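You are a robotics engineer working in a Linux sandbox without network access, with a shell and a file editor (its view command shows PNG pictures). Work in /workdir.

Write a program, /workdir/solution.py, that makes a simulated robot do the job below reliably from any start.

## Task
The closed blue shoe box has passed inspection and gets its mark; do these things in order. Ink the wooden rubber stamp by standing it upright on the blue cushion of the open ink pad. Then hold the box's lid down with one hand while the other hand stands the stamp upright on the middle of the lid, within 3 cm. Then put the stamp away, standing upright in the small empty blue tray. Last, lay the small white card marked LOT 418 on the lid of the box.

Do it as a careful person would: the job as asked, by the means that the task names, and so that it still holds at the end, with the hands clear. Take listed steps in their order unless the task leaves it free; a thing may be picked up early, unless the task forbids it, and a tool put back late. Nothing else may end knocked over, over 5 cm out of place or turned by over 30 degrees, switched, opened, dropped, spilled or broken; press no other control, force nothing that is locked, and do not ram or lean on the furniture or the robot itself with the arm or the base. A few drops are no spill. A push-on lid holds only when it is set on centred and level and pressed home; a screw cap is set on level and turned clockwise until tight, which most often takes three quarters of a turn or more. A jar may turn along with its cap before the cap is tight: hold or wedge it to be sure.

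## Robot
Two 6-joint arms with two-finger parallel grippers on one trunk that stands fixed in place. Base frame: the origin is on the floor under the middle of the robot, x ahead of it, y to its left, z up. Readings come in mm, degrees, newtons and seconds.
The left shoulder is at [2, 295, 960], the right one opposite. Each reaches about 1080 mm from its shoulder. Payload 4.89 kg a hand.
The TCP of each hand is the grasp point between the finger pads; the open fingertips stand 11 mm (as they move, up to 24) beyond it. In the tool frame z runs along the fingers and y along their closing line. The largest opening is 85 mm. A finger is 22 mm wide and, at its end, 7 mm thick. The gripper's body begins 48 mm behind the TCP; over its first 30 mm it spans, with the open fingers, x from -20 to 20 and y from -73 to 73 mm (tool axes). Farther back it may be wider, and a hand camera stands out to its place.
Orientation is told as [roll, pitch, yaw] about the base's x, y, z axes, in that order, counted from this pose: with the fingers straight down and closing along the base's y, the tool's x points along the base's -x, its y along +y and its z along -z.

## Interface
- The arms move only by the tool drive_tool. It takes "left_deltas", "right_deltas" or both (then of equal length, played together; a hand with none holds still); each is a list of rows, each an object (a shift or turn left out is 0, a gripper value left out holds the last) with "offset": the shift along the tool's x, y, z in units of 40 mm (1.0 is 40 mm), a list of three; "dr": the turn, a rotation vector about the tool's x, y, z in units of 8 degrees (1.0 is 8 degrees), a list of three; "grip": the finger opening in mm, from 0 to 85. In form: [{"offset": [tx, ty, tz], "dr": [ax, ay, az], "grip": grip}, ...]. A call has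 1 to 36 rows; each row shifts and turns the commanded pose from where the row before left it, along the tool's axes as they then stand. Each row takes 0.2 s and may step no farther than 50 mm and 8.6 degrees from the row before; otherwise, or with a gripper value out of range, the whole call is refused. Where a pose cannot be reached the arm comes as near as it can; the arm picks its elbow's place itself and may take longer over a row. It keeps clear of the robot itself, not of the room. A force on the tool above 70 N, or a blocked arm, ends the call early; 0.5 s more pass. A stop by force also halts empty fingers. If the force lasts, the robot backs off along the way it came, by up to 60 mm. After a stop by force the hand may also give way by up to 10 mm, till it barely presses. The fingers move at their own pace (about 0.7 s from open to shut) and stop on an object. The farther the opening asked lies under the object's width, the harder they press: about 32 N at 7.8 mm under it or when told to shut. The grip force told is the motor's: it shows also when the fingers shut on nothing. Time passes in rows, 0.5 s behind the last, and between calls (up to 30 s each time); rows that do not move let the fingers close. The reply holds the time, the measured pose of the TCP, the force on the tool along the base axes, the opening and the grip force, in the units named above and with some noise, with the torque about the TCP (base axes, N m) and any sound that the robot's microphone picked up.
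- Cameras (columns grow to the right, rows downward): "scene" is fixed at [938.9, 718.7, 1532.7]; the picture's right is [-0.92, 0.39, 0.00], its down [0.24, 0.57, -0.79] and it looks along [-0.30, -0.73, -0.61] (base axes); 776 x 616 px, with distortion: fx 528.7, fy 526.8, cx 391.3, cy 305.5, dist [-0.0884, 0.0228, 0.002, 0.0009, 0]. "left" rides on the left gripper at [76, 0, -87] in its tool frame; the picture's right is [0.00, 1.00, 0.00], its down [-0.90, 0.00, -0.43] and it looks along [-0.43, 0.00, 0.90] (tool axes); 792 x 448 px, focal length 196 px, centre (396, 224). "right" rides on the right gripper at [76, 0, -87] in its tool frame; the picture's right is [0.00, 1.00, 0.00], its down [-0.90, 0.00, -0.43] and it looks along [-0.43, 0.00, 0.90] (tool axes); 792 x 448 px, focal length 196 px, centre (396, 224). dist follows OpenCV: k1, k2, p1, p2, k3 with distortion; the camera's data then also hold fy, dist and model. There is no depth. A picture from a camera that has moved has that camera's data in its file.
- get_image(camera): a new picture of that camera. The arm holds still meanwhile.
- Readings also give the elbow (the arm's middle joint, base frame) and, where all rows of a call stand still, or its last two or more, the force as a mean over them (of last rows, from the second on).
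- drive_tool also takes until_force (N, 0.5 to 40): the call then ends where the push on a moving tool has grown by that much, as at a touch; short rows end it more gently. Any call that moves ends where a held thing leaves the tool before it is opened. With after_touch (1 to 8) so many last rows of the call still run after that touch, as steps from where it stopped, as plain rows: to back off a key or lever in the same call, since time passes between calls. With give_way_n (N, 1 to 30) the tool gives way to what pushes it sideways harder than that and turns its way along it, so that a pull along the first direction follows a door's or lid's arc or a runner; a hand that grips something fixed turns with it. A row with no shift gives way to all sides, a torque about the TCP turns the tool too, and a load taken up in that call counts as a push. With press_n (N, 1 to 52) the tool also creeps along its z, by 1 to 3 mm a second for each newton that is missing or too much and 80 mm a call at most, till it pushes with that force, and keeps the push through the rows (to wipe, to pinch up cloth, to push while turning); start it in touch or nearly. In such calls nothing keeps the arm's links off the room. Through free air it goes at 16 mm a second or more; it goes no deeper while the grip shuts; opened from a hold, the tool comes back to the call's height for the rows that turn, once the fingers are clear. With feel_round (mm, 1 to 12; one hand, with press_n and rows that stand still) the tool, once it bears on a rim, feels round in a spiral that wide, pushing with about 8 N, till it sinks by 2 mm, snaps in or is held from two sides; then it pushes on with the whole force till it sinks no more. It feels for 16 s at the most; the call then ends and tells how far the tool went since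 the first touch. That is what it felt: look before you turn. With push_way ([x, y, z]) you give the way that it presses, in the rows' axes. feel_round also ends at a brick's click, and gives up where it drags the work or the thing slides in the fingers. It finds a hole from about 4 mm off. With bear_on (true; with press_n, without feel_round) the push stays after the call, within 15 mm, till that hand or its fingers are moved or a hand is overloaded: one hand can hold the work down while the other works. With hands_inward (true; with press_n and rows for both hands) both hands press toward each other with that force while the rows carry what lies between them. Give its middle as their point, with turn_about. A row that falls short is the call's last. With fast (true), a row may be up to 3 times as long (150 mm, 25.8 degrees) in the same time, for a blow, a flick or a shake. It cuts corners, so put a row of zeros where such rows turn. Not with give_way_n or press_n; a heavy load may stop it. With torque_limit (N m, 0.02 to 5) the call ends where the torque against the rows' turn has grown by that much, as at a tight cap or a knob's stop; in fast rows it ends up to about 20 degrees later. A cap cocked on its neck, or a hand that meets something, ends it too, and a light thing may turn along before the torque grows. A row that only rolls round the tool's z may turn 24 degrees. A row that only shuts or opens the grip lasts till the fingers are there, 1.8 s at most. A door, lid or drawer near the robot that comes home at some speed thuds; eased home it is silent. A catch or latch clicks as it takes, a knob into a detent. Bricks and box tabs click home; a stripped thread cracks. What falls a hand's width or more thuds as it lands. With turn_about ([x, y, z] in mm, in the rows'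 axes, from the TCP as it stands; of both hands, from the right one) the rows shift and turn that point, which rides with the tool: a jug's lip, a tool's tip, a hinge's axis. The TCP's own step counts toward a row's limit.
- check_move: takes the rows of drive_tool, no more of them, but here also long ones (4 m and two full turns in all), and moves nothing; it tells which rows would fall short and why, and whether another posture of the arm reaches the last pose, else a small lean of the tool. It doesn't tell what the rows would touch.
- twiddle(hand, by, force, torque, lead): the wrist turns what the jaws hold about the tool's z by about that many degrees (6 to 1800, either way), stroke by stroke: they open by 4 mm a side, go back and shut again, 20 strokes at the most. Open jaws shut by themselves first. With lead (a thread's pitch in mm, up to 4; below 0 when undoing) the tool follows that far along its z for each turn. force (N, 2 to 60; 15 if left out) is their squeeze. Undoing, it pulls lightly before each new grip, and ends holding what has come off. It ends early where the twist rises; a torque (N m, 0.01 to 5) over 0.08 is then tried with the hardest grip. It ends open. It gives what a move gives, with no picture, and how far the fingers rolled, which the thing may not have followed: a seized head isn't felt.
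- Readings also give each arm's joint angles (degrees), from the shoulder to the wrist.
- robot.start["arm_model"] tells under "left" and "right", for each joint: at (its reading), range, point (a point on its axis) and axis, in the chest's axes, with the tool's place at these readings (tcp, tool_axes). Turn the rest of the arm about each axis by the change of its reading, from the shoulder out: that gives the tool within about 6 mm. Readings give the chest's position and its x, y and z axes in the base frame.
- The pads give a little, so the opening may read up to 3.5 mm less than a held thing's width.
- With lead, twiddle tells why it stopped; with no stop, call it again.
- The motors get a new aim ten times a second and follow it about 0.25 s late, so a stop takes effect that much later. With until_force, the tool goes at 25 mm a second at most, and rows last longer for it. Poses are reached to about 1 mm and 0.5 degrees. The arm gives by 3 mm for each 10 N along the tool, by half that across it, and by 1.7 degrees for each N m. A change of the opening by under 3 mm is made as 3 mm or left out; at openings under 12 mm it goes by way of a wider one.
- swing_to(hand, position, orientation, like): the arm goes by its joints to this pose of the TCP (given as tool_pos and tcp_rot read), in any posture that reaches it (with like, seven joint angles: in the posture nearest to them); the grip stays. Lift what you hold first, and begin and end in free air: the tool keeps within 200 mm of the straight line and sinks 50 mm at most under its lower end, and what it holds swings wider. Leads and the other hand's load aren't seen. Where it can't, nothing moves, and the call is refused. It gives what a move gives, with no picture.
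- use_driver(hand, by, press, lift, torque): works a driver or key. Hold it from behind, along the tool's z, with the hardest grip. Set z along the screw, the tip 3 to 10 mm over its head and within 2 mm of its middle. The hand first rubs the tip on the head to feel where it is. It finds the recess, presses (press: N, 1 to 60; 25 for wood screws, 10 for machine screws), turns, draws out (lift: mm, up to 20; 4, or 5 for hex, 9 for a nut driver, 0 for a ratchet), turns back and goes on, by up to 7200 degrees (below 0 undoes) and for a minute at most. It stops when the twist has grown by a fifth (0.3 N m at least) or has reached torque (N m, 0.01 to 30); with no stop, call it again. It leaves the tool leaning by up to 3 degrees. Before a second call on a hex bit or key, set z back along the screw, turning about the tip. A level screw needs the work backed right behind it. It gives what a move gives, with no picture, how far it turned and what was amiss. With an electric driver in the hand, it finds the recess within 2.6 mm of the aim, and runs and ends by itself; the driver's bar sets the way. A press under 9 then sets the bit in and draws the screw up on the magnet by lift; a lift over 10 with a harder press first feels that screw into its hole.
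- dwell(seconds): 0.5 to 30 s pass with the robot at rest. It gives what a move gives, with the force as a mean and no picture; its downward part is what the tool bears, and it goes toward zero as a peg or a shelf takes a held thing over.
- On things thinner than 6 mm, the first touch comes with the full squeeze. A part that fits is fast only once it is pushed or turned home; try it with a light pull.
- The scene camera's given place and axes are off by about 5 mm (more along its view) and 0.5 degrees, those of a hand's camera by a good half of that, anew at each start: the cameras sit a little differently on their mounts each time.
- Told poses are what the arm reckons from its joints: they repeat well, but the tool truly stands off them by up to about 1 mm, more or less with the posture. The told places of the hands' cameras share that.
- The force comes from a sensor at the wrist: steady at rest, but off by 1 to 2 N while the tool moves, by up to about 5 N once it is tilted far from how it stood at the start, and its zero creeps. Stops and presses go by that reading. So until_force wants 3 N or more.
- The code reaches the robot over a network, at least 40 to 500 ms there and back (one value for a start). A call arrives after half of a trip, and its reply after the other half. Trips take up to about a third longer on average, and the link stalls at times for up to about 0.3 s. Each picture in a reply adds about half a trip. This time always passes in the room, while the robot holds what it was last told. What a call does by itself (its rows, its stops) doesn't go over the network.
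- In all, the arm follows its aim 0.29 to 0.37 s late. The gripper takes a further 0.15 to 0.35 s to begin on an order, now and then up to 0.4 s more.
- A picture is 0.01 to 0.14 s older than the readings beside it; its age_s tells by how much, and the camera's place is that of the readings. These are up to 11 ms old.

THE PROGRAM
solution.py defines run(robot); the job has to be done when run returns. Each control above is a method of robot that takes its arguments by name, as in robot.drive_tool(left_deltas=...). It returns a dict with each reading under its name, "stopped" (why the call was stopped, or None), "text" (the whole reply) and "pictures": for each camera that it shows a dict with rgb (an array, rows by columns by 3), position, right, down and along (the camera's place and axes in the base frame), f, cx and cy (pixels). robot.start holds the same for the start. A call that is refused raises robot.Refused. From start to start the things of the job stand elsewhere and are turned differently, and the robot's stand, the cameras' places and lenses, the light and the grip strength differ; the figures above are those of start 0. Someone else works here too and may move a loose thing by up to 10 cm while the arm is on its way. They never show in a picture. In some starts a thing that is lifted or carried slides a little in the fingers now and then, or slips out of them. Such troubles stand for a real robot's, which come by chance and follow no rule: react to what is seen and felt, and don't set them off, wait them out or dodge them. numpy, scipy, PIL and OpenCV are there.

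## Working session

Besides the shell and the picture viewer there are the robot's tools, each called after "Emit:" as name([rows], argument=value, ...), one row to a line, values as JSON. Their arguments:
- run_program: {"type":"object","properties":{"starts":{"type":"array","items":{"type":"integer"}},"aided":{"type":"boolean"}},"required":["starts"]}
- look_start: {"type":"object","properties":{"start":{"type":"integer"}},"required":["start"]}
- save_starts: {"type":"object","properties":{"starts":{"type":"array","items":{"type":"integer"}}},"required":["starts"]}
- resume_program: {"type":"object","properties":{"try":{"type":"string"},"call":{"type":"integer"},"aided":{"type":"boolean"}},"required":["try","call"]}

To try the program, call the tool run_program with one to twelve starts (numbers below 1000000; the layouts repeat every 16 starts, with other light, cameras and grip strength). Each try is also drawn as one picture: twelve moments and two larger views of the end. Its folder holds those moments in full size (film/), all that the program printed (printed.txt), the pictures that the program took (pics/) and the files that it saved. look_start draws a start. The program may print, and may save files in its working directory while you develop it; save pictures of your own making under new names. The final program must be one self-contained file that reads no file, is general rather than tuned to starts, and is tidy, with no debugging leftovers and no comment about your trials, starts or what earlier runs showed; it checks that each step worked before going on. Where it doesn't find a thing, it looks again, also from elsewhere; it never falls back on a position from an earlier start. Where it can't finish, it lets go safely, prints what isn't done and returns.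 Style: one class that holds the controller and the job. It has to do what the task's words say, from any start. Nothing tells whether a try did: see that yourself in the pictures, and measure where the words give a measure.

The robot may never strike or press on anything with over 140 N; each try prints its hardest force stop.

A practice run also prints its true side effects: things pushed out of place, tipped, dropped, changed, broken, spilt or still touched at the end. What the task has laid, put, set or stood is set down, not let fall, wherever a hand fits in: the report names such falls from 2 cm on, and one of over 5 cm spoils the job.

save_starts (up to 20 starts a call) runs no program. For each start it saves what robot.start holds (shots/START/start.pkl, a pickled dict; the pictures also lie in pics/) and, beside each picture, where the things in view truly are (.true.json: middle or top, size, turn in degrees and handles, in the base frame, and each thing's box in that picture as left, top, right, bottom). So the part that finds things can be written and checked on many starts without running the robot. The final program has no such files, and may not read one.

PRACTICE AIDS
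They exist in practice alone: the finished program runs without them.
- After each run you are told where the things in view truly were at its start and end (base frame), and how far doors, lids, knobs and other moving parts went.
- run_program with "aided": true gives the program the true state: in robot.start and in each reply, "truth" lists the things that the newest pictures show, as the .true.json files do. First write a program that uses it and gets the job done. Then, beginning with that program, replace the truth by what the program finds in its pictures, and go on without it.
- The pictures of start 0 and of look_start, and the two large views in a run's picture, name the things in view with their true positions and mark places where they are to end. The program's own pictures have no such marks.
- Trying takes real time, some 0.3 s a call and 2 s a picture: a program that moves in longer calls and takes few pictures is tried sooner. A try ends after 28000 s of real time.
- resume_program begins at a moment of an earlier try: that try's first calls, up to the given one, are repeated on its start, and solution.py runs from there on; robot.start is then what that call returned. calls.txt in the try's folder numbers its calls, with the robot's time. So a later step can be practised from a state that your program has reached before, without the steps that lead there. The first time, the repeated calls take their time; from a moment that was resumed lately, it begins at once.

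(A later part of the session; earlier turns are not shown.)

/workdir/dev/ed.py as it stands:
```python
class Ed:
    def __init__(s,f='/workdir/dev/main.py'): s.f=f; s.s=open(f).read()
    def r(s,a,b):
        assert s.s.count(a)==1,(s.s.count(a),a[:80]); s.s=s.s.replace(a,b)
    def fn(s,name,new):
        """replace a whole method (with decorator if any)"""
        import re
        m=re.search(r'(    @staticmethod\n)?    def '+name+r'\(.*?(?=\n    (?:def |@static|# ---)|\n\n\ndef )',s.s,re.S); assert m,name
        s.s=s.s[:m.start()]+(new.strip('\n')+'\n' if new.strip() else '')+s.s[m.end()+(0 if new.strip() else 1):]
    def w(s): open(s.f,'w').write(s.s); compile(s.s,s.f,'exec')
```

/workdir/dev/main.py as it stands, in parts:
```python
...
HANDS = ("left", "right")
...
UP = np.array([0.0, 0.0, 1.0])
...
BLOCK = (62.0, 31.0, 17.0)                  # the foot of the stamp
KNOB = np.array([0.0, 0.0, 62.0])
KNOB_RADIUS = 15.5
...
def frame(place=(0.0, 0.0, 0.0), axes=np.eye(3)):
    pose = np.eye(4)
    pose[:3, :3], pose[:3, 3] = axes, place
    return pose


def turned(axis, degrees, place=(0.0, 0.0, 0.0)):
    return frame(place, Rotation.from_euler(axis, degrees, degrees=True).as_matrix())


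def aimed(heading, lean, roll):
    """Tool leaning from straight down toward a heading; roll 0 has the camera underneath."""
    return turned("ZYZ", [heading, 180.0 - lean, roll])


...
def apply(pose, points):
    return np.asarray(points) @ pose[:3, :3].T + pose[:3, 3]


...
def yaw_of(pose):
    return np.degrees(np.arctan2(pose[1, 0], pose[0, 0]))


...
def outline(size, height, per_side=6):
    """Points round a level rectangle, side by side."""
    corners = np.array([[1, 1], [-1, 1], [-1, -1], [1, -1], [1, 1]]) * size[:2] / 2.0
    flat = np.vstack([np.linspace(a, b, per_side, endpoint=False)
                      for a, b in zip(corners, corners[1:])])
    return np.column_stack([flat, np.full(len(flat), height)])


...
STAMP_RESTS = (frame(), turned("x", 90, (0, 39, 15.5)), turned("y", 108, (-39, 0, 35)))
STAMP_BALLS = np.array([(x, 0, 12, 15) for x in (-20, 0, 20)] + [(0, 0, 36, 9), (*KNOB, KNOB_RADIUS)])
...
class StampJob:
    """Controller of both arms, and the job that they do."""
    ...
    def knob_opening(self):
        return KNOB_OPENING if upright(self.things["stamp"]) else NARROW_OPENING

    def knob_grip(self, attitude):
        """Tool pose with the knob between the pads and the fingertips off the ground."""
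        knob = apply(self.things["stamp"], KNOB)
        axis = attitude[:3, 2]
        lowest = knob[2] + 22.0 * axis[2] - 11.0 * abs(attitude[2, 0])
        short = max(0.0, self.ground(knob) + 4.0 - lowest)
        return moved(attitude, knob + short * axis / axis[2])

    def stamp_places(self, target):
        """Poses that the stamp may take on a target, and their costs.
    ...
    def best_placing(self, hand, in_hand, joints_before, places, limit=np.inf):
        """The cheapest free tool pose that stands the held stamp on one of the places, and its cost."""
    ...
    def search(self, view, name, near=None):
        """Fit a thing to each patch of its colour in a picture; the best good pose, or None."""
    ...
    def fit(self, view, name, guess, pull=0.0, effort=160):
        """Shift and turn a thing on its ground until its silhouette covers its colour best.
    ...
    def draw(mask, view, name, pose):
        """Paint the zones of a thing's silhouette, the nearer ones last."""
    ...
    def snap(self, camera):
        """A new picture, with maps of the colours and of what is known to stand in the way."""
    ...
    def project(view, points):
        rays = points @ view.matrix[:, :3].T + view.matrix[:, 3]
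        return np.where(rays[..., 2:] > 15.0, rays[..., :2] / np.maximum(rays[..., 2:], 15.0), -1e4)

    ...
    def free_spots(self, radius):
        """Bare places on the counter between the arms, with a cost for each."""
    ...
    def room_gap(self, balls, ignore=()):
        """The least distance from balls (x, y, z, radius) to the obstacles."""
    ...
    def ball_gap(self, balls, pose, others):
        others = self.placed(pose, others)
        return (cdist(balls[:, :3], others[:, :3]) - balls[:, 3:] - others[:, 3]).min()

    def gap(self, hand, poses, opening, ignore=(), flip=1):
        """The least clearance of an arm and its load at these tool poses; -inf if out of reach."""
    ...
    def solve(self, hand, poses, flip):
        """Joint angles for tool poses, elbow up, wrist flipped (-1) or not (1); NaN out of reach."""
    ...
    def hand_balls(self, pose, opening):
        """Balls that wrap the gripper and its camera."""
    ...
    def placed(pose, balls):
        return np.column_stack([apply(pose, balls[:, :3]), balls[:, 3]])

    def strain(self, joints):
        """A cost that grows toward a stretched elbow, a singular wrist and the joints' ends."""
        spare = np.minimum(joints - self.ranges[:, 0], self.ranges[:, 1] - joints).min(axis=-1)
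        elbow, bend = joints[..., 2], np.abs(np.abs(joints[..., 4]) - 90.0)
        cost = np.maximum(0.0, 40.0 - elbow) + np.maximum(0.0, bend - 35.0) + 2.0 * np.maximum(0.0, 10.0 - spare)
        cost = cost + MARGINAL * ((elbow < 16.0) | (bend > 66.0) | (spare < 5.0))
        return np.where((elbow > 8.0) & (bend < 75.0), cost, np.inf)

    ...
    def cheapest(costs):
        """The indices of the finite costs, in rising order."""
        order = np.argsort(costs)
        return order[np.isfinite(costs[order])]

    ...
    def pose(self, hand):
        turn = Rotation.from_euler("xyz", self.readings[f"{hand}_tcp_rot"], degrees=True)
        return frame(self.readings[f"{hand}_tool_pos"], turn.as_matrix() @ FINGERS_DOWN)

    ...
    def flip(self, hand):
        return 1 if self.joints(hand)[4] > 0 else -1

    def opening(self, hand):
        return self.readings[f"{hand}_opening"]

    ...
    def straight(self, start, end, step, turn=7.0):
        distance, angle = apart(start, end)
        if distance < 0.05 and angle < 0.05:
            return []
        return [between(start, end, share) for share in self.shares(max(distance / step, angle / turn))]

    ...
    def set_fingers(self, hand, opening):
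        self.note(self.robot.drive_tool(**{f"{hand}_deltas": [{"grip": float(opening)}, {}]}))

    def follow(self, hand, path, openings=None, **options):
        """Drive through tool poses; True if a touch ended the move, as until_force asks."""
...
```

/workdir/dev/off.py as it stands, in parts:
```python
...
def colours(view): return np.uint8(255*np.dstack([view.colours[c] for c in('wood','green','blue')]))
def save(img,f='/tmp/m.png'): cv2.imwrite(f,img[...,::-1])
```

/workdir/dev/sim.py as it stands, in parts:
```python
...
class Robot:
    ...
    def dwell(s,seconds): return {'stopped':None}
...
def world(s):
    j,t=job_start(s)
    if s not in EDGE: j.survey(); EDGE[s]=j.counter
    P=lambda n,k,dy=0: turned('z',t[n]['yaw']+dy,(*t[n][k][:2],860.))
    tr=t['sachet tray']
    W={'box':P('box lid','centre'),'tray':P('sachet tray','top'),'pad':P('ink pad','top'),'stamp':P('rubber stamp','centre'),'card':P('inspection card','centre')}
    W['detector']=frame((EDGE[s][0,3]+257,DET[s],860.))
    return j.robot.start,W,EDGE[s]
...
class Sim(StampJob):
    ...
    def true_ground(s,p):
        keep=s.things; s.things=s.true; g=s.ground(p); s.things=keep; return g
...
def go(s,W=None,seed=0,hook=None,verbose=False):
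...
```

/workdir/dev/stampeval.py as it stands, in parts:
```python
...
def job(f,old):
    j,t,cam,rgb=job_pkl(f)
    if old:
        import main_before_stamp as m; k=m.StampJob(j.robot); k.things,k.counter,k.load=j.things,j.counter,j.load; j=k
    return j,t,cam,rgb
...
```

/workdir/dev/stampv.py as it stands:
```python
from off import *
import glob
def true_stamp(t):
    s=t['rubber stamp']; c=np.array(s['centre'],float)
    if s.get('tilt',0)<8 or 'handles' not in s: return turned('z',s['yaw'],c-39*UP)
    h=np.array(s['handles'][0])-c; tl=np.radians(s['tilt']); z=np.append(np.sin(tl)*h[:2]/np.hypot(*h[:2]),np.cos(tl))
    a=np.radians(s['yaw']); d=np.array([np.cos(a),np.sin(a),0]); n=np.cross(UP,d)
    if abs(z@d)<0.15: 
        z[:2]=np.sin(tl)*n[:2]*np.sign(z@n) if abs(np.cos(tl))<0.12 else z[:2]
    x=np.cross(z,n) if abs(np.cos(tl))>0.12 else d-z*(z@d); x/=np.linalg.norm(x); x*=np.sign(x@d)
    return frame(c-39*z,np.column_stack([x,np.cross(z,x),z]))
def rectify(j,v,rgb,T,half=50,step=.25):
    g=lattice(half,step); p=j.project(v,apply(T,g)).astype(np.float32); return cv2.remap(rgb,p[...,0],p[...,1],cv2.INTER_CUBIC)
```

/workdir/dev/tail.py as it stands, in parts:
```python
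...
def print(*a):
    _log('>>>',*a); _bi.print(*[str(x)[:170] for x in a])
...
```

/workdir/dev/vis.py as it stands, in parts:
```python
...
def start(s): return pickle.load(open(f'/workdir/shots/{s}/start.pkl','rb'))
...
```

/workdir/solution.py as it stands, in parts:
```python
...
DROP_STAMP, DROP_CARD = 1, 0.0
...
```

```bash
cd /workdir/dev; cat > e3.py <<'E'
from ed import Ed
e=Ed()
e.r('''            if (self.gap(hand, reach_in, self.knob_opening(), ("stamp", "other arm", "hollow")) < 1
                    or self.ball_gap(self.hand_balls(grip, 2 * KNOB_RADIUS), stamp, STAMP_BALLS[:3]) < 2):
                continue
''','''            gap = self.gap(hand, reach_in, self.knob_opening(), ("stamp", "other arm", "hollow"))
            if gap < 1 or self.ball_gap(self.hand_balls(grip, 2 * KNOB_RADIUS), stamp, STAMP_BALLS[:3]) < 2:
                continue
            cost += 5.0 * max(0.0, 12.0 - gap)
''')
e.w()
e=Ed('/workdir/dev/sim.py')
e.r("s.true[n]=turned('z',yaw_of(X),(*X[:2,3],z)); s.events.append(f'{h[0]}:{n[0]}@{z-860:.0f}')","s.true[n]=turned('z',yaw_of(X),(*X[:2,3],z)) if n=='card' or X[2,2]>.8 else X; s.events.append(f'{h[0]}:{n[0]}@{z-860:.0f}'+'L'*int(n=='stamp' and X[2,2]<.8))")
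e.r("p=s.true['stamp'][:3,3]; return p[2]<=s.true_ground(p)+1","X=s.true['stamp']; return min(apply(X,outline(BLOCK,0,1))[:,2].min(),apply(X,KNOB)[2]-15.5)<=s.true_ground(X[:3,3])+1")
e.r("        if s.flip(h)<0: return","        if s.opening(h)>40: return False\n        if s.flip(h)<0: return")
e.w()
E
./py e3.py; cat > simlie.py <<'E'
from sim import *
def case(k):
    rng=np.random.default_rng(k); s=k%16; st,W,edge=world(s); W=dict(W); j=Sim(st,W,edge,rng); j.things={n:W[n] for n in('box','tray','pad','detector')}
    kind=['free','free','tray','padlid','lid','bybox'][k%6 if k<1000 else 0] 
    for _ in range(5000):
        rest=STAMP_RESTS[1 if rng.random()<.8 else 2]
        if kind in('free','bybox'): p=apply(edge,(rng.uniform(40,400),rng.uniform(-150,400),0))
        elif kind=='tray': p=apply(W['tray'],(rng.uniform(-45,45),rng.uniform(-80,80),3))
        elif kind=='lid': p=apply(W['box'],(rng.uniform(-120,120),rng.uniform(-80,80),130))
        else: p=apply(W['pad'],(rng.uniform(-70,70),rng.uniform(75,130)*rng.choice((-1,1)),2))
        T=turned('z',rng.uniform(0,360),p)@rest; B=j.placed(T,STAMP_BALLS)
        g=j.room_gap(B,('counter','hollow'))
        if kind=='tray' and g>-1 or kind=='lid' or kind=='padlid' and j.room_gap(B,('counter','hollow','rim'))>0: break
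        if kind=='free' and j.room_gap(B,('counter',))>0 : break
        if kind=='bybox' and j.room_gap(B,('counter',))>0 and j.room_gap(B,('counter','hollow','pad','detector','back'))<25: break
    W['stamp']=T
    ok,txt,_=go(s,W,k); return ok,f"{k} {kind} {apply(T,KNOB).round().astype(int).tolist()} ax{np.degrees(np.arctan2(T[1,2],T[0,2])):.0f} {'end' if T[2,2]<-.1 else ''} "+txt
if __name__=='__main__':
    from multiprocessing import Pool
    ks=[int(a) for a in sys.argv[1:]] or range(72)
    with Pool(2) as p:
        R=p.map(case,ks,1)
    for ok,t in R:
        if not ok or 'L ' in t or len(ks)<20: print(t[:260])
    print(sum(r[0] for r in R),len(R))
E
time ./py simlie.py
```

```text
1 free [999, -93, 876] ax-108  FAIL 1 14c 171r gap37 3s  9 inking the stamp: no grip on the stamp is in reach | not done: inking the stamp, stamping the lid, putting the stamp away, laying the card on t
3 padlid [1037, 72, 878] ax-56  FAIL 3 13c 108r gap43 2s  9 inking the stamp: no grip on the stamp is in reach | not done: inking the stamp, stamping the lid, putting the stamp away, laying the card on t
10 lid [952, -175, 1006] ax54 end FAIL 10 13c 100r gap52 5s  9 inking the stamp: no grip on the stamp is in reach | not done: inking the stamp, stamping the lid, putting the stamp away, laying the card on t
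11 bybox [968, -127, 876] ax-43  FAIL 11 15c 212r gap40 4s  9 inking the stamp: no grip on the stamp is in reach | not done: inking the stamp, stamping the lid, putting the stamp away, laying the card on t
14 tray [1015, 349, 879] ax-50 end FAIL 14 13c 108r gap49 3s  9 inking the stamp: no grip on the stamp is in reach | not done: inking the stamp, stamping the lid, putting the stamp away, laying the card on t
20 tray [990, 277, 878] ax7  FAIL 4 13c 104r gap52 21s  9 inking the stamp: no grip on the stamp is in reach | not done: inking the stamp, stamping the lid, putting the stamp away, laying the card on t
26 tray [1055, 430, 879] ax61 end FAIL 10 13c 111r gap52 2s  9 inking the stamp: no grip on the stamp is in reach | not done: inking the stamp, stamping the lid, putting the stamp away, laying the card on t
51 padlid [849, -34, 878] ax-77 end FAIL 3 15c 178r gap35 15s  9 inking the stamp: no grip on the stamp is in reach | not done: inking the stamp, stamping the lid, putting the stamp away, laying the card on t
62 tray [1048, 342, 878] ax14  FAIL 14 13c 108r gap49 3s  9 inking the stamp: no grip on the stamp is in reach | not done: inking the stamp, stamping the lid, putting the stamp away, laying the card on t
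63 padlid [972, 184, 878] ax-18  FAIL 15 13c 103r gap66 16s  9 inking the stamp: no grip on the stamp is in reach | not done: inking the stamp, stamping the lid, putting the stamp away, laying the card on t
66 free [899, -12, 876] ax30  FAIL 2 14c 165r gap42 15s  9 inking the stamp: no grip on the stamp is in reach | not done: inking the stamp, stamping the lid, putting the stamp away, laying the card on t
68 tray [1013, 227, 879] ax1 end FAIL 4 13c 105r gap52 3s  9 inking the stamp: no grip on the stamp is in reach | not done: inking the stamp, stamping the lid, putting the stamp away, laying the card on t
60 72
real	6m1.417s
user	11m38.620s
sys	0m0.355s
```

```bash
cd /workdir/dev; python3 - <<'E'
s=open('simlie.py').read()
s=s.replace("def case(k):\n","def setup(k):\n").replace("    W['stamp']=T\n","    W['stamp']=T; return s,W,T,kind,j\ndef case(k):\n    s,W,T,kind,j=setup(k)\n")
open('simlie.py','w').write(s)
E
cat > t9.py <<'E'
from simlie import *
for k in (1,3,10,11,14,20,26,51,62,63,66,68):
    s,W,T,kind,j=setup(k); j.things['stamp']=T; out=f'{k} {kind} '
    for hand in HANDS:
        A=list(product(range(-180,180,10),range(10,70,5),(0,180))); grips=np.array([j.knob_grip(aimed(*a)) for a in A])
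        c=j.strain(j.solve(hand,grips,1))+j.strain(j.solve(hand,frame(25*UP)@grips,1)); I=np.where(c<1000)[0]
        g=np.array([j.gap(hand,[grips[i]@frame(-b*UP) for b in(0,35,70)],46.,('stamp','other arm','hollow')) for i in I])
        f=np.array([j.ball_gap(j.hand_balls(grips[i],31.),T,STAMP_BALLS[:3]) for i in I])
        ok=I[(g>=1)&(f>=2)] if len(I) else []
        out+=f'| {hand} reach{len(I)} room{(g>=1).sum()} foot{(f>=2).sum()} both{len(ok)} '+(f'bestgap{g[f>=2].max():.0f} ' if (f>=2).any() else '')+str([(A[i],int(c[i])) for i in ok[:2]])
    print(out)
E
./py t9.py
```

```text
1 free | left reach29 room5 foot4 both0 bestgap-31 []| right reach162 room0 foot134 both0 bestgap-21 []
3 padlid | left reach82 room24 foot2 both2 bestgap4 [((-50, 40, 0), 43), ((-50, 40, 180), 43)]| right reach0 room0 foot0 both0 []
10 lid | left reach12 room1 foot6 both1 bestgap6 [((-50, 60, 180), 32)]| right reach243 room190 foot16 both9 bestgap7 [((-60, 60, 0), 87), ((-60, 60, 180), 87)]
11 bybox | left reach43 room0 foot2 both0 bestgap-39 []| right reach258 room0 foot107 both0 bestgap-12 []
14 tray | left reach249 room87 foot22 both0 bestgap-2 []| right reach0 room0 foot0 both0 []
20 tray | left reach284 room181 foot64 both64 bestgap10 [((-50, 15, 0), 33), ((-50, 15, 180), 33)]| right reach0 room0 foot0 both0 []
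26 tray | left reach162 room40 foot28 both0 bestgap-9 []| right reach0 room0 foot0 both0 []
51 padlid | left reach370 room131 foot54 both8 bestgap6 [((-90, 10, 0), 31), ((-90, 10, 180), 31)]| right reach427 room106 foot199 both14 bestgap6 [((-70, 10, 0), 26), ((-70, 10, 180), 26)]
62 tray | left reach166 room17 foot20 both3 bestgap3 [((-10, 25, 0), 22), ((-10, 25, 180), 28)]| right reach0 room0 foot0 both0 []
63 padlid | left reach280 room142 foot57 both45 bestgap7 [((-30, 15, 0), 16), ((-30, 15, 180), 16)]| right reach0 room0 foot0 both0 []
66 free | left reach275 room25 foot122 both15 bestgap4 [((10, 25, 0), 0), ((10, 25, 180), 0)]| right reach317 room19 foot81 both19 bestgap6 [((10, 25, 0), 0), ((10, 30, 0), 0)]
68 tray | left reach215 room103 foot0 both0 []| right reach0 room0 foot0 both0 []
```

```bash
cd /workdir/dev; cat > e3.py <<'E'
from ed import Ed
e=Ed()
e.r('''        best = None
        for index in self.cheapest(costs)[:40]:
''','''        order = self.cheapest(np.where(tools[:, 2, 2] < -0.15, costs, np.inf))
        best = None
        for index in chain(order[:30], order[30::1 + len(order) // 30]):
''')
e.w()
E
./py e3.py; time ./py simlie.py 3 20 51 62 63 66 72 73 74 75 76 77 78 79 80 81 | cut -c1-200
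cat > drop.py <<'E'


# ---- development only: open the fingers part way through some carries, to practise the recovery
_run0=run
def run(robot):
    rng=np.random.default_rng(int(abs(np.sum(robot.start['pictures']['scene']['position']))*1000))
    plan={'stamp':[[1,4],[1,3],[2,4],[2,3]][rng.integers(4)] if DROP_STAMP else [],'card':[0] if rng.random()<DROP_CARD else []}
    count={'stamp':0,'card':0}; follow=StampJob.follow
    def dropping(self,hand,path,*a,**k):
        if self.load[hand] and len(path)>=7 and not a and not k and _tb.extract_stack()[-2].name=='travel':
            name=self.load[hand][0]; n=count[name]; count[name]+=1
            if n in plan[name]:
                follow(self,hand,path[:rng.integers(2,len(path)-1)])
                at=(self.pose(hand)@self.load[hand][1])[:3,3].round().tolist()
                self.load[hand]=None; self.set_fingers(hand,40.0); self.robot.dwell(seconds=1.0)
                if name=='card': self.follow(hand,self.straight(self.pose(hand),self.pose(hand)@frame(-45*UP),45.0))
                else: self.follow(hand,self.straight(self.pose(hand),self.pose(hand)@frame(-25*UP),45.0))
                self.set_fingers(hand,0.0)
                raise RuntimeError(f'TEST DROP {name} {hand} at {at}')
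        return follow(self,hand,path,*a,**k)
    StampJob.follow=dropping
    _run0(robot)
E
(cat main.py tail.py; echo "DROP_STAMP, DROP_CARD, TRIES = 1, 0.0, 8"; cat drop.py) > ../solution.py
```

```text
3 padlid [1037, 72, 878] ax-56  FAIL 3 13c 108r gap43 2s  9 inking the stamp: no grip on the stamp is in reach | not done: inking the stamp, stamping the lid, putting the stamp away, laying the card o
20 tray [990, 277, 878] ax7  FAIL 4 13c 104r gap52 26s  9 inking the stamp: no grip on the stamp is in reach | not done: inking the stamp, stamping the lid, putting the stamp away, laying the card on 
51 padlid [849, -34, 878] ax-77 end FAIL 3 15c 178r gap35 16s  9 inking the stamp: no grip on the stamp is in reach | not done: inking the stamp, stamping the lid, putting the stamp away, laying the c
62 tray [1048, 342, 878] ax14  FAIL 14 13c 108r gap49 3s  9 inking the stamp: no grip on the stamp is in reach | not done: inking the stamp, stamping the lid, putting the stamp away, laying the card o
63 padlid [972, 184, 878] ax-18  FAIL 15 13c 103r gap66 21s  9 inking the stamp: no grip on the stamp is in reach | not done: inking the stamp, stamping the lid, putting the stamp away, laying the car
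66 free [899, -12, 876] ax30  FAIL 2 14c 165r gap42 19s  9 inking the stamp: no grip on the stamp is in reach | not done: inking the stamp, stamping the lid, putting the stamp away, laying the card on
72 free [635, -10, 876] ax41 end OK   8 93c 883r gap36 13s l:s@0 l:s@14 l:s@130 r:s@3 r:c@130 0 
73 free [645, 309, 876] ax-29  OK   9 96c 831r gap46 7s l:s@0 l:s@14 l:s@130 l:s@3 r:c@130 0 
74 tray [1041, 400, 879] ax-119 end OK   10 96c 855r gap43 7s l:s@0 l:s@14 l:s@130 l:s@3 r:c@130 2 inking the stamp: no grip on the stamp is in reach
75 padlid [737, -24, 878] ax-114  OK   11 88c 752r gap43 14s l:s@0 l:s@14 l:s@130 l:s@3 r:c@130 1 inking the stamp: no grip on the stamp is in reach
76 lid [669, -428, 1006] ax-100 end OK   12 103c 1000r gap40 9s r:s@0 l:s@14 r:s@130 r:s@3 r:c@130 1 putting the stamp away: the stamp is not where it was seen
77 bybox [891, -2, 876] ax30  OK   13 94c 927r gap49 6s l:s@0 l:s@14 r:s@130 l:s@3 r:c@130 0 
78 free [978, 123, 876] ax-149  OK   14 86c 748r gap45 5s l:s@0 l:s@14 l:s@130 l:s@3 r:c@130 0 
79 free [735, 129, 876] ax45  OK   15 94c 884r gap33 15s l:s@0 l:s@14 l:s@130 l:s@3 r:c@130 0 
80 tray [755, 263, 878] ax18  OK   0 98c 934r gap55 8s l:s@0 l:s@14 l:s@130 r:s@3 r:c@130 0 
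81 padlid [840, 6, 878] ax70  OK   1 88c 824r gap34 7s l:s@0 l:s@14 l:s@130 l:s@3 r:c@130 0 
10 16
real	1m32.615s
user	3m1.497s
sys	0m0.164s
```

Emit:
run_program(starts=[33,35,36,37,38,39,41,42], aided=true)

```text
start 33: the program ran to its end; ended at 310 s after 146 calls; force stops 0; side effects: none; picture: runs/012_start33/film.png
truly, at the start (base frame, mm): rubber stamp middle [814.0, 200.0, 899.0], turned 0.0 degrees; ink pad top [945.0, 52.0, 874.0], turned -41.0 degrees; box lid middle [777.0, -208.0, 972.0], turned 172.0 degrees; sachet tray top [953.0, 357.0, 863.0], turned 135.0 degrees; inspection card middle [676.0, 143.0, 860.0], turned -20.0 degrees; shoe box middle [777.0, -208.0, 923.0], turned 172.0 degrees
truly, at the end (base frame, mm): rubber stamp middle [950.0, 355.0, 903.0], turned -20.0 degrees; ink pad top [945.0, 52.0, 874.0], turned -41.0 degrees; box lid middle [777.0, -208.0, 972.0], turned 172.0 degrees; sachet tray top [953.0, 357.0, 863.0], turned 135.0 degrees; inspection card middle [765.0, -214.0, 990.0], turned -16.0 degrees; shoe box middle [777.0, -208.0, 923.0], turned 172.0 degrees
truly, parts that move: spray bottle trigger turns from 0 (shut) to 20 (open) degrees: -0 at the start, -0 to -0 on the way, -0 at the end; left bench cupboard door turns from 0 (shut) to 108 (open) degrees: 0 at the start, 0 to 0 on the way, 0 at the end
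done: inking the stamp
stamping the lid: TEST DROP stamp left at [820.0, -119.0, 1014.0]
done: stamping the lid
done: putting the stamp away
done: laying the card on the lid
truth: ['ink pad 2mm tilt0', 'box lid 7mm tilt0', 'sachet tray 4mm tilt0']

start 35: the program ran to its end; ended at 980 s after 443 calls; force stops 0; side effects: stamp tipped; stamp was dropped, not set down; picture: runs/012_start35/film.png
truly, at the start (base frame, mm): rubber stamp middle [732.0, 31.0, 899.0], turned 0.0 degrees; ink pad top [936.0, 3.0, 874.0], turned -62.0 degrees; box lid middle [884.0, -306.0, 972.0], turned -93.0 degrees; sachet tray top [801.0, 263.0, 863.0], turned 57.0 degrees; inspection card middle [804.0, 17.0, 860.0], turned 91.0 degrees
truly, at the end (base frame, mm): rubber stamp middle [998.0, 47.0, 883.0], turned -86.0 degrees; ink pad top [936.0, 3.0, 874.0], turned -62.0 degrees; box lid middle [884.0, -306.0, 972.0], turned -93.0 degrees; sachet tray top [801.0, 263.0, 863.0], turned 57.0 degrees; inspection card middle [804.0, 17.0, 860.0], turned 91.0 degrees
truly, parts that move: spray bottle trigger turns from 0 (shut) to 20 (open) degrees: -0 at the start, -0 to -0 on the way, -0 at the end
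done: inking the stamp
stamping the lid: TEST DROP stamp right at [932.0, 2.0, 974.0]
stamping the lid: not found: stamp
stamping the lid: not found: stamp
stamping the lid: not found: stamp
stamping the lid: not found: stamp
stamping the lid: not found: stamp
stamping the lid: not found: stamp
stamping the lid: not found: stamp
not done: stamping the lid, putting the stamp away, laying the card on the lid
truth: ['ink pad 4mm tilt0']

start 36: the program ran to its end; ended at 331 s after 179 calls; force stops 0; side effects: stamp tipped; stamp was dropped, not set down; picture: runs/012_start36/film.png
truly, at the start (base frame, mm): rubber stamp middle [711.0, 104.0, 899.0], turned 0.0 degrees; ink pad top [818.0, 1.0, 874.0], turned -114.0 degrees; box lid middle [749.0, -276.0, 972.0], turned -168.0 degrees; sachet tray top [979.0, 254.0, 863.0], turned 19.0 degrees; inspection card middle [684.0, -39.0, 860.0], turned 115.0 degrees; shoe box middle [749.0, -276.0, 923.0], turned -168.0 degrees
truly, at the end (base frame, mm): rubber stamp middle [937.0, 229.0, 895.0], turned 99.0 degrees; ink pad top [818.0, 1.0, 874.0], turned -114.0 degrees; box lid middle [749.0, -276.0, 972.0], turned -168.0 degrees; sachet tray top [979.0, 254.0, 863.0], turned 19.0 degrees; inspection card middle [684.0, -39.0, 860.0], turned 115.0 degrees; shoe box middle [749.0, -276.0, 923.0], turned -168.0 degrees
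truly, parts that move: spray bottle trigger turns from 0 (shut) to 20 (open) degrees: -0 at the start, -0 to -0 on the way, -0 at the end
done: inking the stamp
done: stamping the lid
putting the stamp away: TEST DROP stamp left at [981.0, 253.0, 961.0]
putting the stamp away: no grip on the stamp is in reach
putting the stamp away: the stamp is not where it was seen
putting the stamp away: the fingers did not close on the knob
putting the stamp away: no grip on the stamp is in reach
putting the stamp away: the stamp is not where it was seen
putting the stamp away: no grip on the stamp is in reach
putting the stamp away: the stamp is not where it was seen
not done: putting the stamp away, laying the card on the lid
truth: ['ink pad 1mm tilt0', 'box lid 5mm tilt0']

start 37: the program ran to its end; ended at 997 s after 383 calls; force stops 0; side effects: stamp tipped; stamp was dropped, not set down; picture: runs/012_start37/film.png
truly, at the start (base frame, mm): rubber stamp middle [808.0, 171.0, 899.0], turned 0.0 degrees; ink pad top [927.0, 135.0, 874.0], turned -177.0 degrees; box lid middle [750.0, -327.0, 972.0], turned 102.0 degrees; sachet tray top [1036.0, 319.0, 863.0], turned 45.0 degrees; inspection card middle [748.0, -23.0, 860.0], turned 56.0 degrees; shoe box middle [750.0, -327.0, 923.0], turned 102.0 degrees
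truly, at the end (base frame, mm): rubber stamp middle [1094.0, 437.0, 876.0], turned 66.0 degrees; ink pad top [927.0, 135.0, 874.0], turned -177.0 degrees; box lid middle [750.0, -327.0, 972.0], turned 102.0 degrees; sachet tray top [1037.0, 319.0, 863.0], turned 45.0 degrees; inspection card middle [748.0, -23.0, 860.0], turned 56.0 degrees; shoe box middle [750.0, -327.0, 923.0], turned 102.0 degrees
truly, parts that move: spray bottle trigger turns from 0 (shut) to 20 (open) degrees: -0 at the start, -0 to -0 on the way, -0 at the end; detector switch turns from 0 (shut) to 90 (open) degrees: 0 at the start, 0 to 0 on the way, 0 at the end
done: inking the stamp
done: stamping the lid
putting the stamp away: TEST DROP stamp left at [786.0, -252.0, 1013.0]
putting the stamp away: TEST DROP stamp left at [1018.0, 272.0, 1015.0]
putting the stamp away: not found: stamp
putting the stamp away: not found: stamp
putting the stamp away: not found: stamp
putting the stamp away: not found: stamp
putting the stamp away: not found: stamp
putting the stamp away: not found: stamp
not done: putting the stamp away, laying the card on the lid
truth: ['ink pad 4mm tilt0', 'box lid 8mm tilt0']

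start 38: the program ran to its end; ended at 1116 s after 456 calls; force stops 0; side effects: stamp tipped; stamp was dropped, not set down; picture: runs/012_start38/film.png
truly, at the start (base frame, mm): rubber stamp middle [784.0, 163.0, 899.0], turned 0.0 degrees; ink pad top [899.0, 16.0, 874.0], turned -10.0 degrees; box lid middle [722.0, -229.0, 972.0], turned 27.0 degrees; sachet tray top [1013.0, 398.0, 863.0], turned 91.0 degrees; inspection card middle [730.0, 59.0, 860.0], turned -163.0 degrees; shoe box middle [722.0, -229.0, 923.0], turned 27.0 degrees
truly, at the end (base frame, mm): rubber stamp middle [853.0, 74.0, 878.0], turned -67.0 degrees; ink pad top [899.0, 17.0, 874.0], turned -10.0 degrees; box lid middle [722.0, -229.0, 972.0], turned 27.0 degrees; sachet tray top [1013.0, 398.0, 863.0], turned 91.0 degrees; inspection card middle [730.0, 59.0, 860.0], turned -163.0 degrees; shoe box middle [722.0, -229.0, 923.0], turned 27.0 degrees
truly, parts that move: spray bottle trigger turns from 0 (shut) to 20 (open) degrees: -0 at the start, -0 to -0 on the way, -0 at the end
done: inking the stamp
stamping the lid: TEST DROP stamp right at [858.0, -33.0, 1014.0]
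stamping the lid: not found: stamp
stamping the lid: not found: stamp
stamping the lid: not found: stamp
stamping the lid: not found: stamp
stamping the lid: not found: stamp
stamping the lid: not found: stamp
stamping the lid: not found: stamp
not done: stamping the lid, putting the stamp away, laying the card on the lid
truth: ['ink pad 3mm tilt0']

start 39: the program ran to its end; ended at 293 s after 135 calls; force stops 0; side effects: none; picture: runs/012_start39/film.png
truly, at the start (base frame, mm): rubber stamp middle [776.0, 102.0, 899.0], turned 0.0 degrees; ink pad top [888.0, 40.0, 874.0], turned -168.0 degrees; box lid middle [710.0, -366.0, 972.0], turned -136.0 degrees; sachet tray top [979.0, 275.0, 863.0], turned -17.0 degrees; inspection card middle [717.0, -91.0, 860.0], turned 160.0 degrees; shoe box middle [710.0, -366.0, 923.0], turned -136.0 degrees
truly, at the end (base frame, mm): rubber stamp middle [978.0, 279.0, 903.0], turned 60.0 degrees; ink pad top [888.0, 40.0, 874.0], turned -167.0 degrees; box lid middle [710.0, -366.0, 972.0], turned -136.0 degrees; sachet tray top [979.0, 275.0, 863.0], turned -17.0 degrees; inspection card middle [705.0, -364.0, 990.0], turned 166.0 degrees; shoe box middle [710.0, -366.0, 923.0], turned -136.0 degrees
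truly, parts that move: top packing bench drawer slides from 0 (shut) to 495 (open) mm: 0 at the start, 0 to 0 on the way, 0 at the end; spray bottle trigger turns from 0 (shut) to 20 (open) degrees: -0 at the start, -0 to -0 on the way, -0 at the end; second packing bench drawer slides from 0 (shut) to 495 (open) mm: 0 at the start, 0 to 0 on the way, 0 at the end; left bench cupboard door turns from 0 (shut) to 108 (open) degrees: 0 at the start, 0 to 0 on the way, 0 at the end
done: inking the stamp
stamping the lid: TEST DROP stamp right at [737.0, -305.0, 1014.0]
done: stamping the lid
done: putting the stamp away
done: laying the card on the lid
truth: ['ink pad 0mm tilt0', 'box lid 3mm tilt0', 'sachet tray 4mm tilt0']

start 41: the program ran to its end; ended at 436 s after 200 calls; force stops 0; side effects: none; picture: runs/012_start41/film.png
truly, at the start (base frame, mm): rubber stamp middle [712.0, 118.0, 899.0], turned 0.0 degrees; ink pad top [837.0, 51.0, 874.0], turned -96.0 degrees; box lid middle [710.0, -260.0, 972.0], turned -120.0 degrees; sachet tray top [812.0, 357.0, 864.0], turned -21.0 degrees; inspection card middle [641.0, 235.0, 860.0], turned 98.0 degrees; shoe box middle [710.0, -260.0, 923.0], turned -120.0 degrees
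truly, at the end (base frame, mm): rubber stamp middle [818.0, 356.0, 904.0], turned 117.0 degrees; ink pad top [837.0, 51.0, 874.0], turned -96.0 degrees; box lid middle [710.0, -261.0, 972.0], turned -120.0 degrees; sachet tray top [812.0, 357.0, 864.0], turned -21.0 degrees; inspection card middle [711.0, -259.0, 990.0], turned 81.0 degrees; shoe box middle [710.0, -261.0, 923.0], turned -120.0 degrees
truly, parts that move: spray bottle trigger turns from 0 (shut) to 20 (open) degrees: -0 at the start, -0 to -0 on the way, -0 at the end; top packing bench drawer slides from 0 (shut) to 495 (open) mm: 0 at the start, 0 to 0 on the way, 0 at the end; detector switch turns from 0 (shut) to 90 (open) degrees: 0 at the start, 0 to 0 on the way, 0 at the end
done: inking the stamp
stamping the lid: TEST DROP stamp right at [714.0, -229.0, 1014.0]
done: stamping the lid
putting the stamp away: stopped in row 24 (left hand): the held thing left the tool; the commanded pose is now the measured one
putting the stamp away: TEST DROP stamp left at [683.0, -14.0, 876.0]
done: putting the stamp away
laying the card on the lid: it found no way there; nothing moved
done: laying the card on the lid
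truth: ['ink pad 9mm tilt0', 'box lid 3mm tilt0', 'ink pad 147mm tilt0', 'sachet tray 6mm tilt0']

start 42: the program ran to its end; ended at 904 s after 438 calls; force stops 0; side effects: stamp tipped; stamp was dropped, not set down; picture: runs/012_start42/film.png
truly, at the start (base frame, mm): rubber stamp middle [753.0, 262.0, 899.0], turned 0.0 degrees; ink pad top [970.0, 127.0, 874.0], turned 65.0 degrees; box lid middle [875.0, -250.0, 972.0], turned -101.0 degrees; sachet tray top [1024.0, 409.0, 863.0], turned -68.0 degrees; inspection card middle [787.0, 33.0, 860.0], turned 100.0 degrees
truly, at the end (base frame, mm): rubber stamp middle [1107.0, 52.0, 876.0], turned -75.0 degrees; ink pad top [970.0, 126.0, 874.0], turned 65.0 degrees; box lid middle [875.0, -250.0, 972.0], turned -101.0 degrees; sachet tray top [1024.0, 409.0, 863.0], turned -68.0 degrees; inspection card middle [787.0, 33.0, 860.0], turned 100.0 degrees
truly, parts that move: spray bottle trigger turns from 0 (shut) to 20 (open) degrees: -0 at the start, -0 to -0 on the way, -0 at the end
done: inking the stamp
done: stamping the lid
putting the stamp away: TEST DROP stamp left at [1002.0, 310.0, 1014.0]
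putting the stamp away: not found: stamp
putting the stamp away: not found: stamp
putting the stamp away: not found: stamp
putting the stamp away: not found: stamp
putting the stamp away: not found: stamp
putting the stamp away: not found: stamp
putting the stamp away: not found: stamp
not done: putting the stamp away, laying the card on the lid
truth: ['ink pad 1mm tilt0', 'box lid 12mm tilt0']
```

```bash
cd /workdir/dev; cat > lieview.py <<'E'
from stampv import *
from stampeval import job
rows=[]
for run,lo,hi in [(a.split(':')[0],*map(int,a.split(':')[1:])) for a in sys.argv[1:]]:
    A=[]
    for f in sorted(glob.glob(f'../runs/{run}/c*.pkl')):
        if 'scene' in f or not lo<=int(f.split('/c')[-1][:3])<=hi: continue
        d=pickle.load(open(f,'rb'))
        if 'rubber stamp' in d['fresh'] and not any(d['load'].values()): A.append((np.linalg.norm(np.array(d['pic']['position'])-d['truth']['rubber stamp']['centre']),f,d['truth']['rubber stamp']))
    A.sort(key=lambda a:a[0]); ims=[]; print(run,{k:v for k,v in A[0][2].items() if k in('centre','tilt','handles','foot_top_z')})
    for dist,f,_ in A[:8]:
        j,t,cam,rgb=job(f,False); v=j.snap(cam); T=true_stamp(t); j.things.pop('stamp',None)
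        fits=[]; ff=j.fit
        def spy(*a,**k): r=ff(*a,**k); fits.append(r); return r
        j.fit=spy; S=j.search(v,'stamp')
        fits=[x for x in fits if np.linalg.norm(x.pose[:3,3]-T[:3,3])<90]; fit=max(fits,key=lambda x:x.match) if fits else None
        px=j.project(v,apply(T,(0,0,39))); rad=int(196*70/((apply(T,(0,0,39))@v.matrix[2,:3]+v.matrix[2,3]))); z=95/rad
        crop=np.array([[z,0,95-z*px[0]],[0,z,95-z*px[1]],[0,0,1]])
        im=cv2.warpAffine(rgb,crop[:2],(190,190),flags=cv2.INTER_CUBIC); w=cv2.warpAffine(v.colours['wood'],crop[:2],(190,190))
        im[w>.5]=im[w>.5]//2+np.uint8((110,10,10))
        if fit:
            m=j.draw(np.zeros((190,190),np.uint8),SimpleNamespace(place=v.place,matrix=crop@v.matrix),'stamp',fit.pose)
            for lv,c in((1,(0,255,255)),(3,(255,255,0))): cv2.drawContours(im,cv2.findContours(np.uint8(m>=lv),cv2.RETR_LIST,cv2.CHAIN_APPROX_NONE)[0],-1,c)
        cv2.putText(im,f"{f.split('/c')[-1][:3]} {dist:.0f} "+(f"m{fit.match:.2f} s{fit.seen:.2f} e{np.linalg.norm(apply(fit.pose,KNOB)-apply(T,KNOB)):.0f}" if fit else '')+('+' if S is not None else ''),(2,12),0,.38,(255,255,255)); ims.append(im)
    rows.append(np.hstack(ims+[np.zeros((190,190,3),np.uint8)]*(8-len(ims))))
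save(np.vstack(rows))
E
./py lieview.py 012_start35:38:100 012_start38:38:100 012_start36:70:180
cat > t9.py <<'E'
from simlie import *
for k in (20,63,66):
    s,W,T,kind,j=setup(k); j.things['stamp']=T; hand='left'
    a={20:(-50,15,180),63:(-30,15,180),66:(10,25,180)}[k]; grip=j.knob_grip(aimed(*a)); P=j.stamp_places('counter')
    print(k,[(sp[:2,3].round().tolist(),round(c)) for sp,c in j.free_spots(50.)],j.best_placing(hand,np.linalg.inv(grip)@T,j.solve(hand,grip,1),P))
E
./py t9.py | cut -c1-250 | grep -v "^  "
```

```text
012_start35 {'centre': [998.0, 47.0, 883.0], 'tilt': 97, 'foot_top_z': [855.0, 911.0], 'handles': [[1020.0, 48.0, 881.0]]}
012_start38 {'centre': [853.0, 74.0, 878.0], 'tilt': 85, 'foot_top_z': [859.0, 897.0], 'handles': [[873.0, 82.0, 880.0]]}
012_start36 {'centre': [931.0, 224.0, 896.0], 'tilt': 56, 'foot_top_z': [862.0, 931.0], 'handles': [[914.0, 221.0, 908.0]]}
20 [([668.0, -80.0], 18), ([667.0, 120.0], 29), ([666.0, 160.0], 33), ([706.0, 200.0], 40), ([666.0, 200.0], 41)] (np.float64(1433.3141198487185), array([[-5.27833053e-01,  8.37489781e-01, -1.41432440e-01,
63 [([723.0, 40.0], 9), ([763.0, 40.0], 15), ([723.0, 80.0], 17), ([763.0, 80.0], 20), ([723.0, 120.0], 24)] (np.float64(1424.0803571503866), array([[-9.44336977e-01,  2.10241056e-01, -2.53034330e-01,
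66 [([706.0, 0.0], 1), ([666.0, 0.0], 7), ([706.0, 40.0], 8), ([746.0, 0.0], 9), ([666.0, 40.0], 11)] (np.float64(1422.1799961554625), array([[-8.50547319e-01,  3.45346825e-01, -3.96616728e-01,
```

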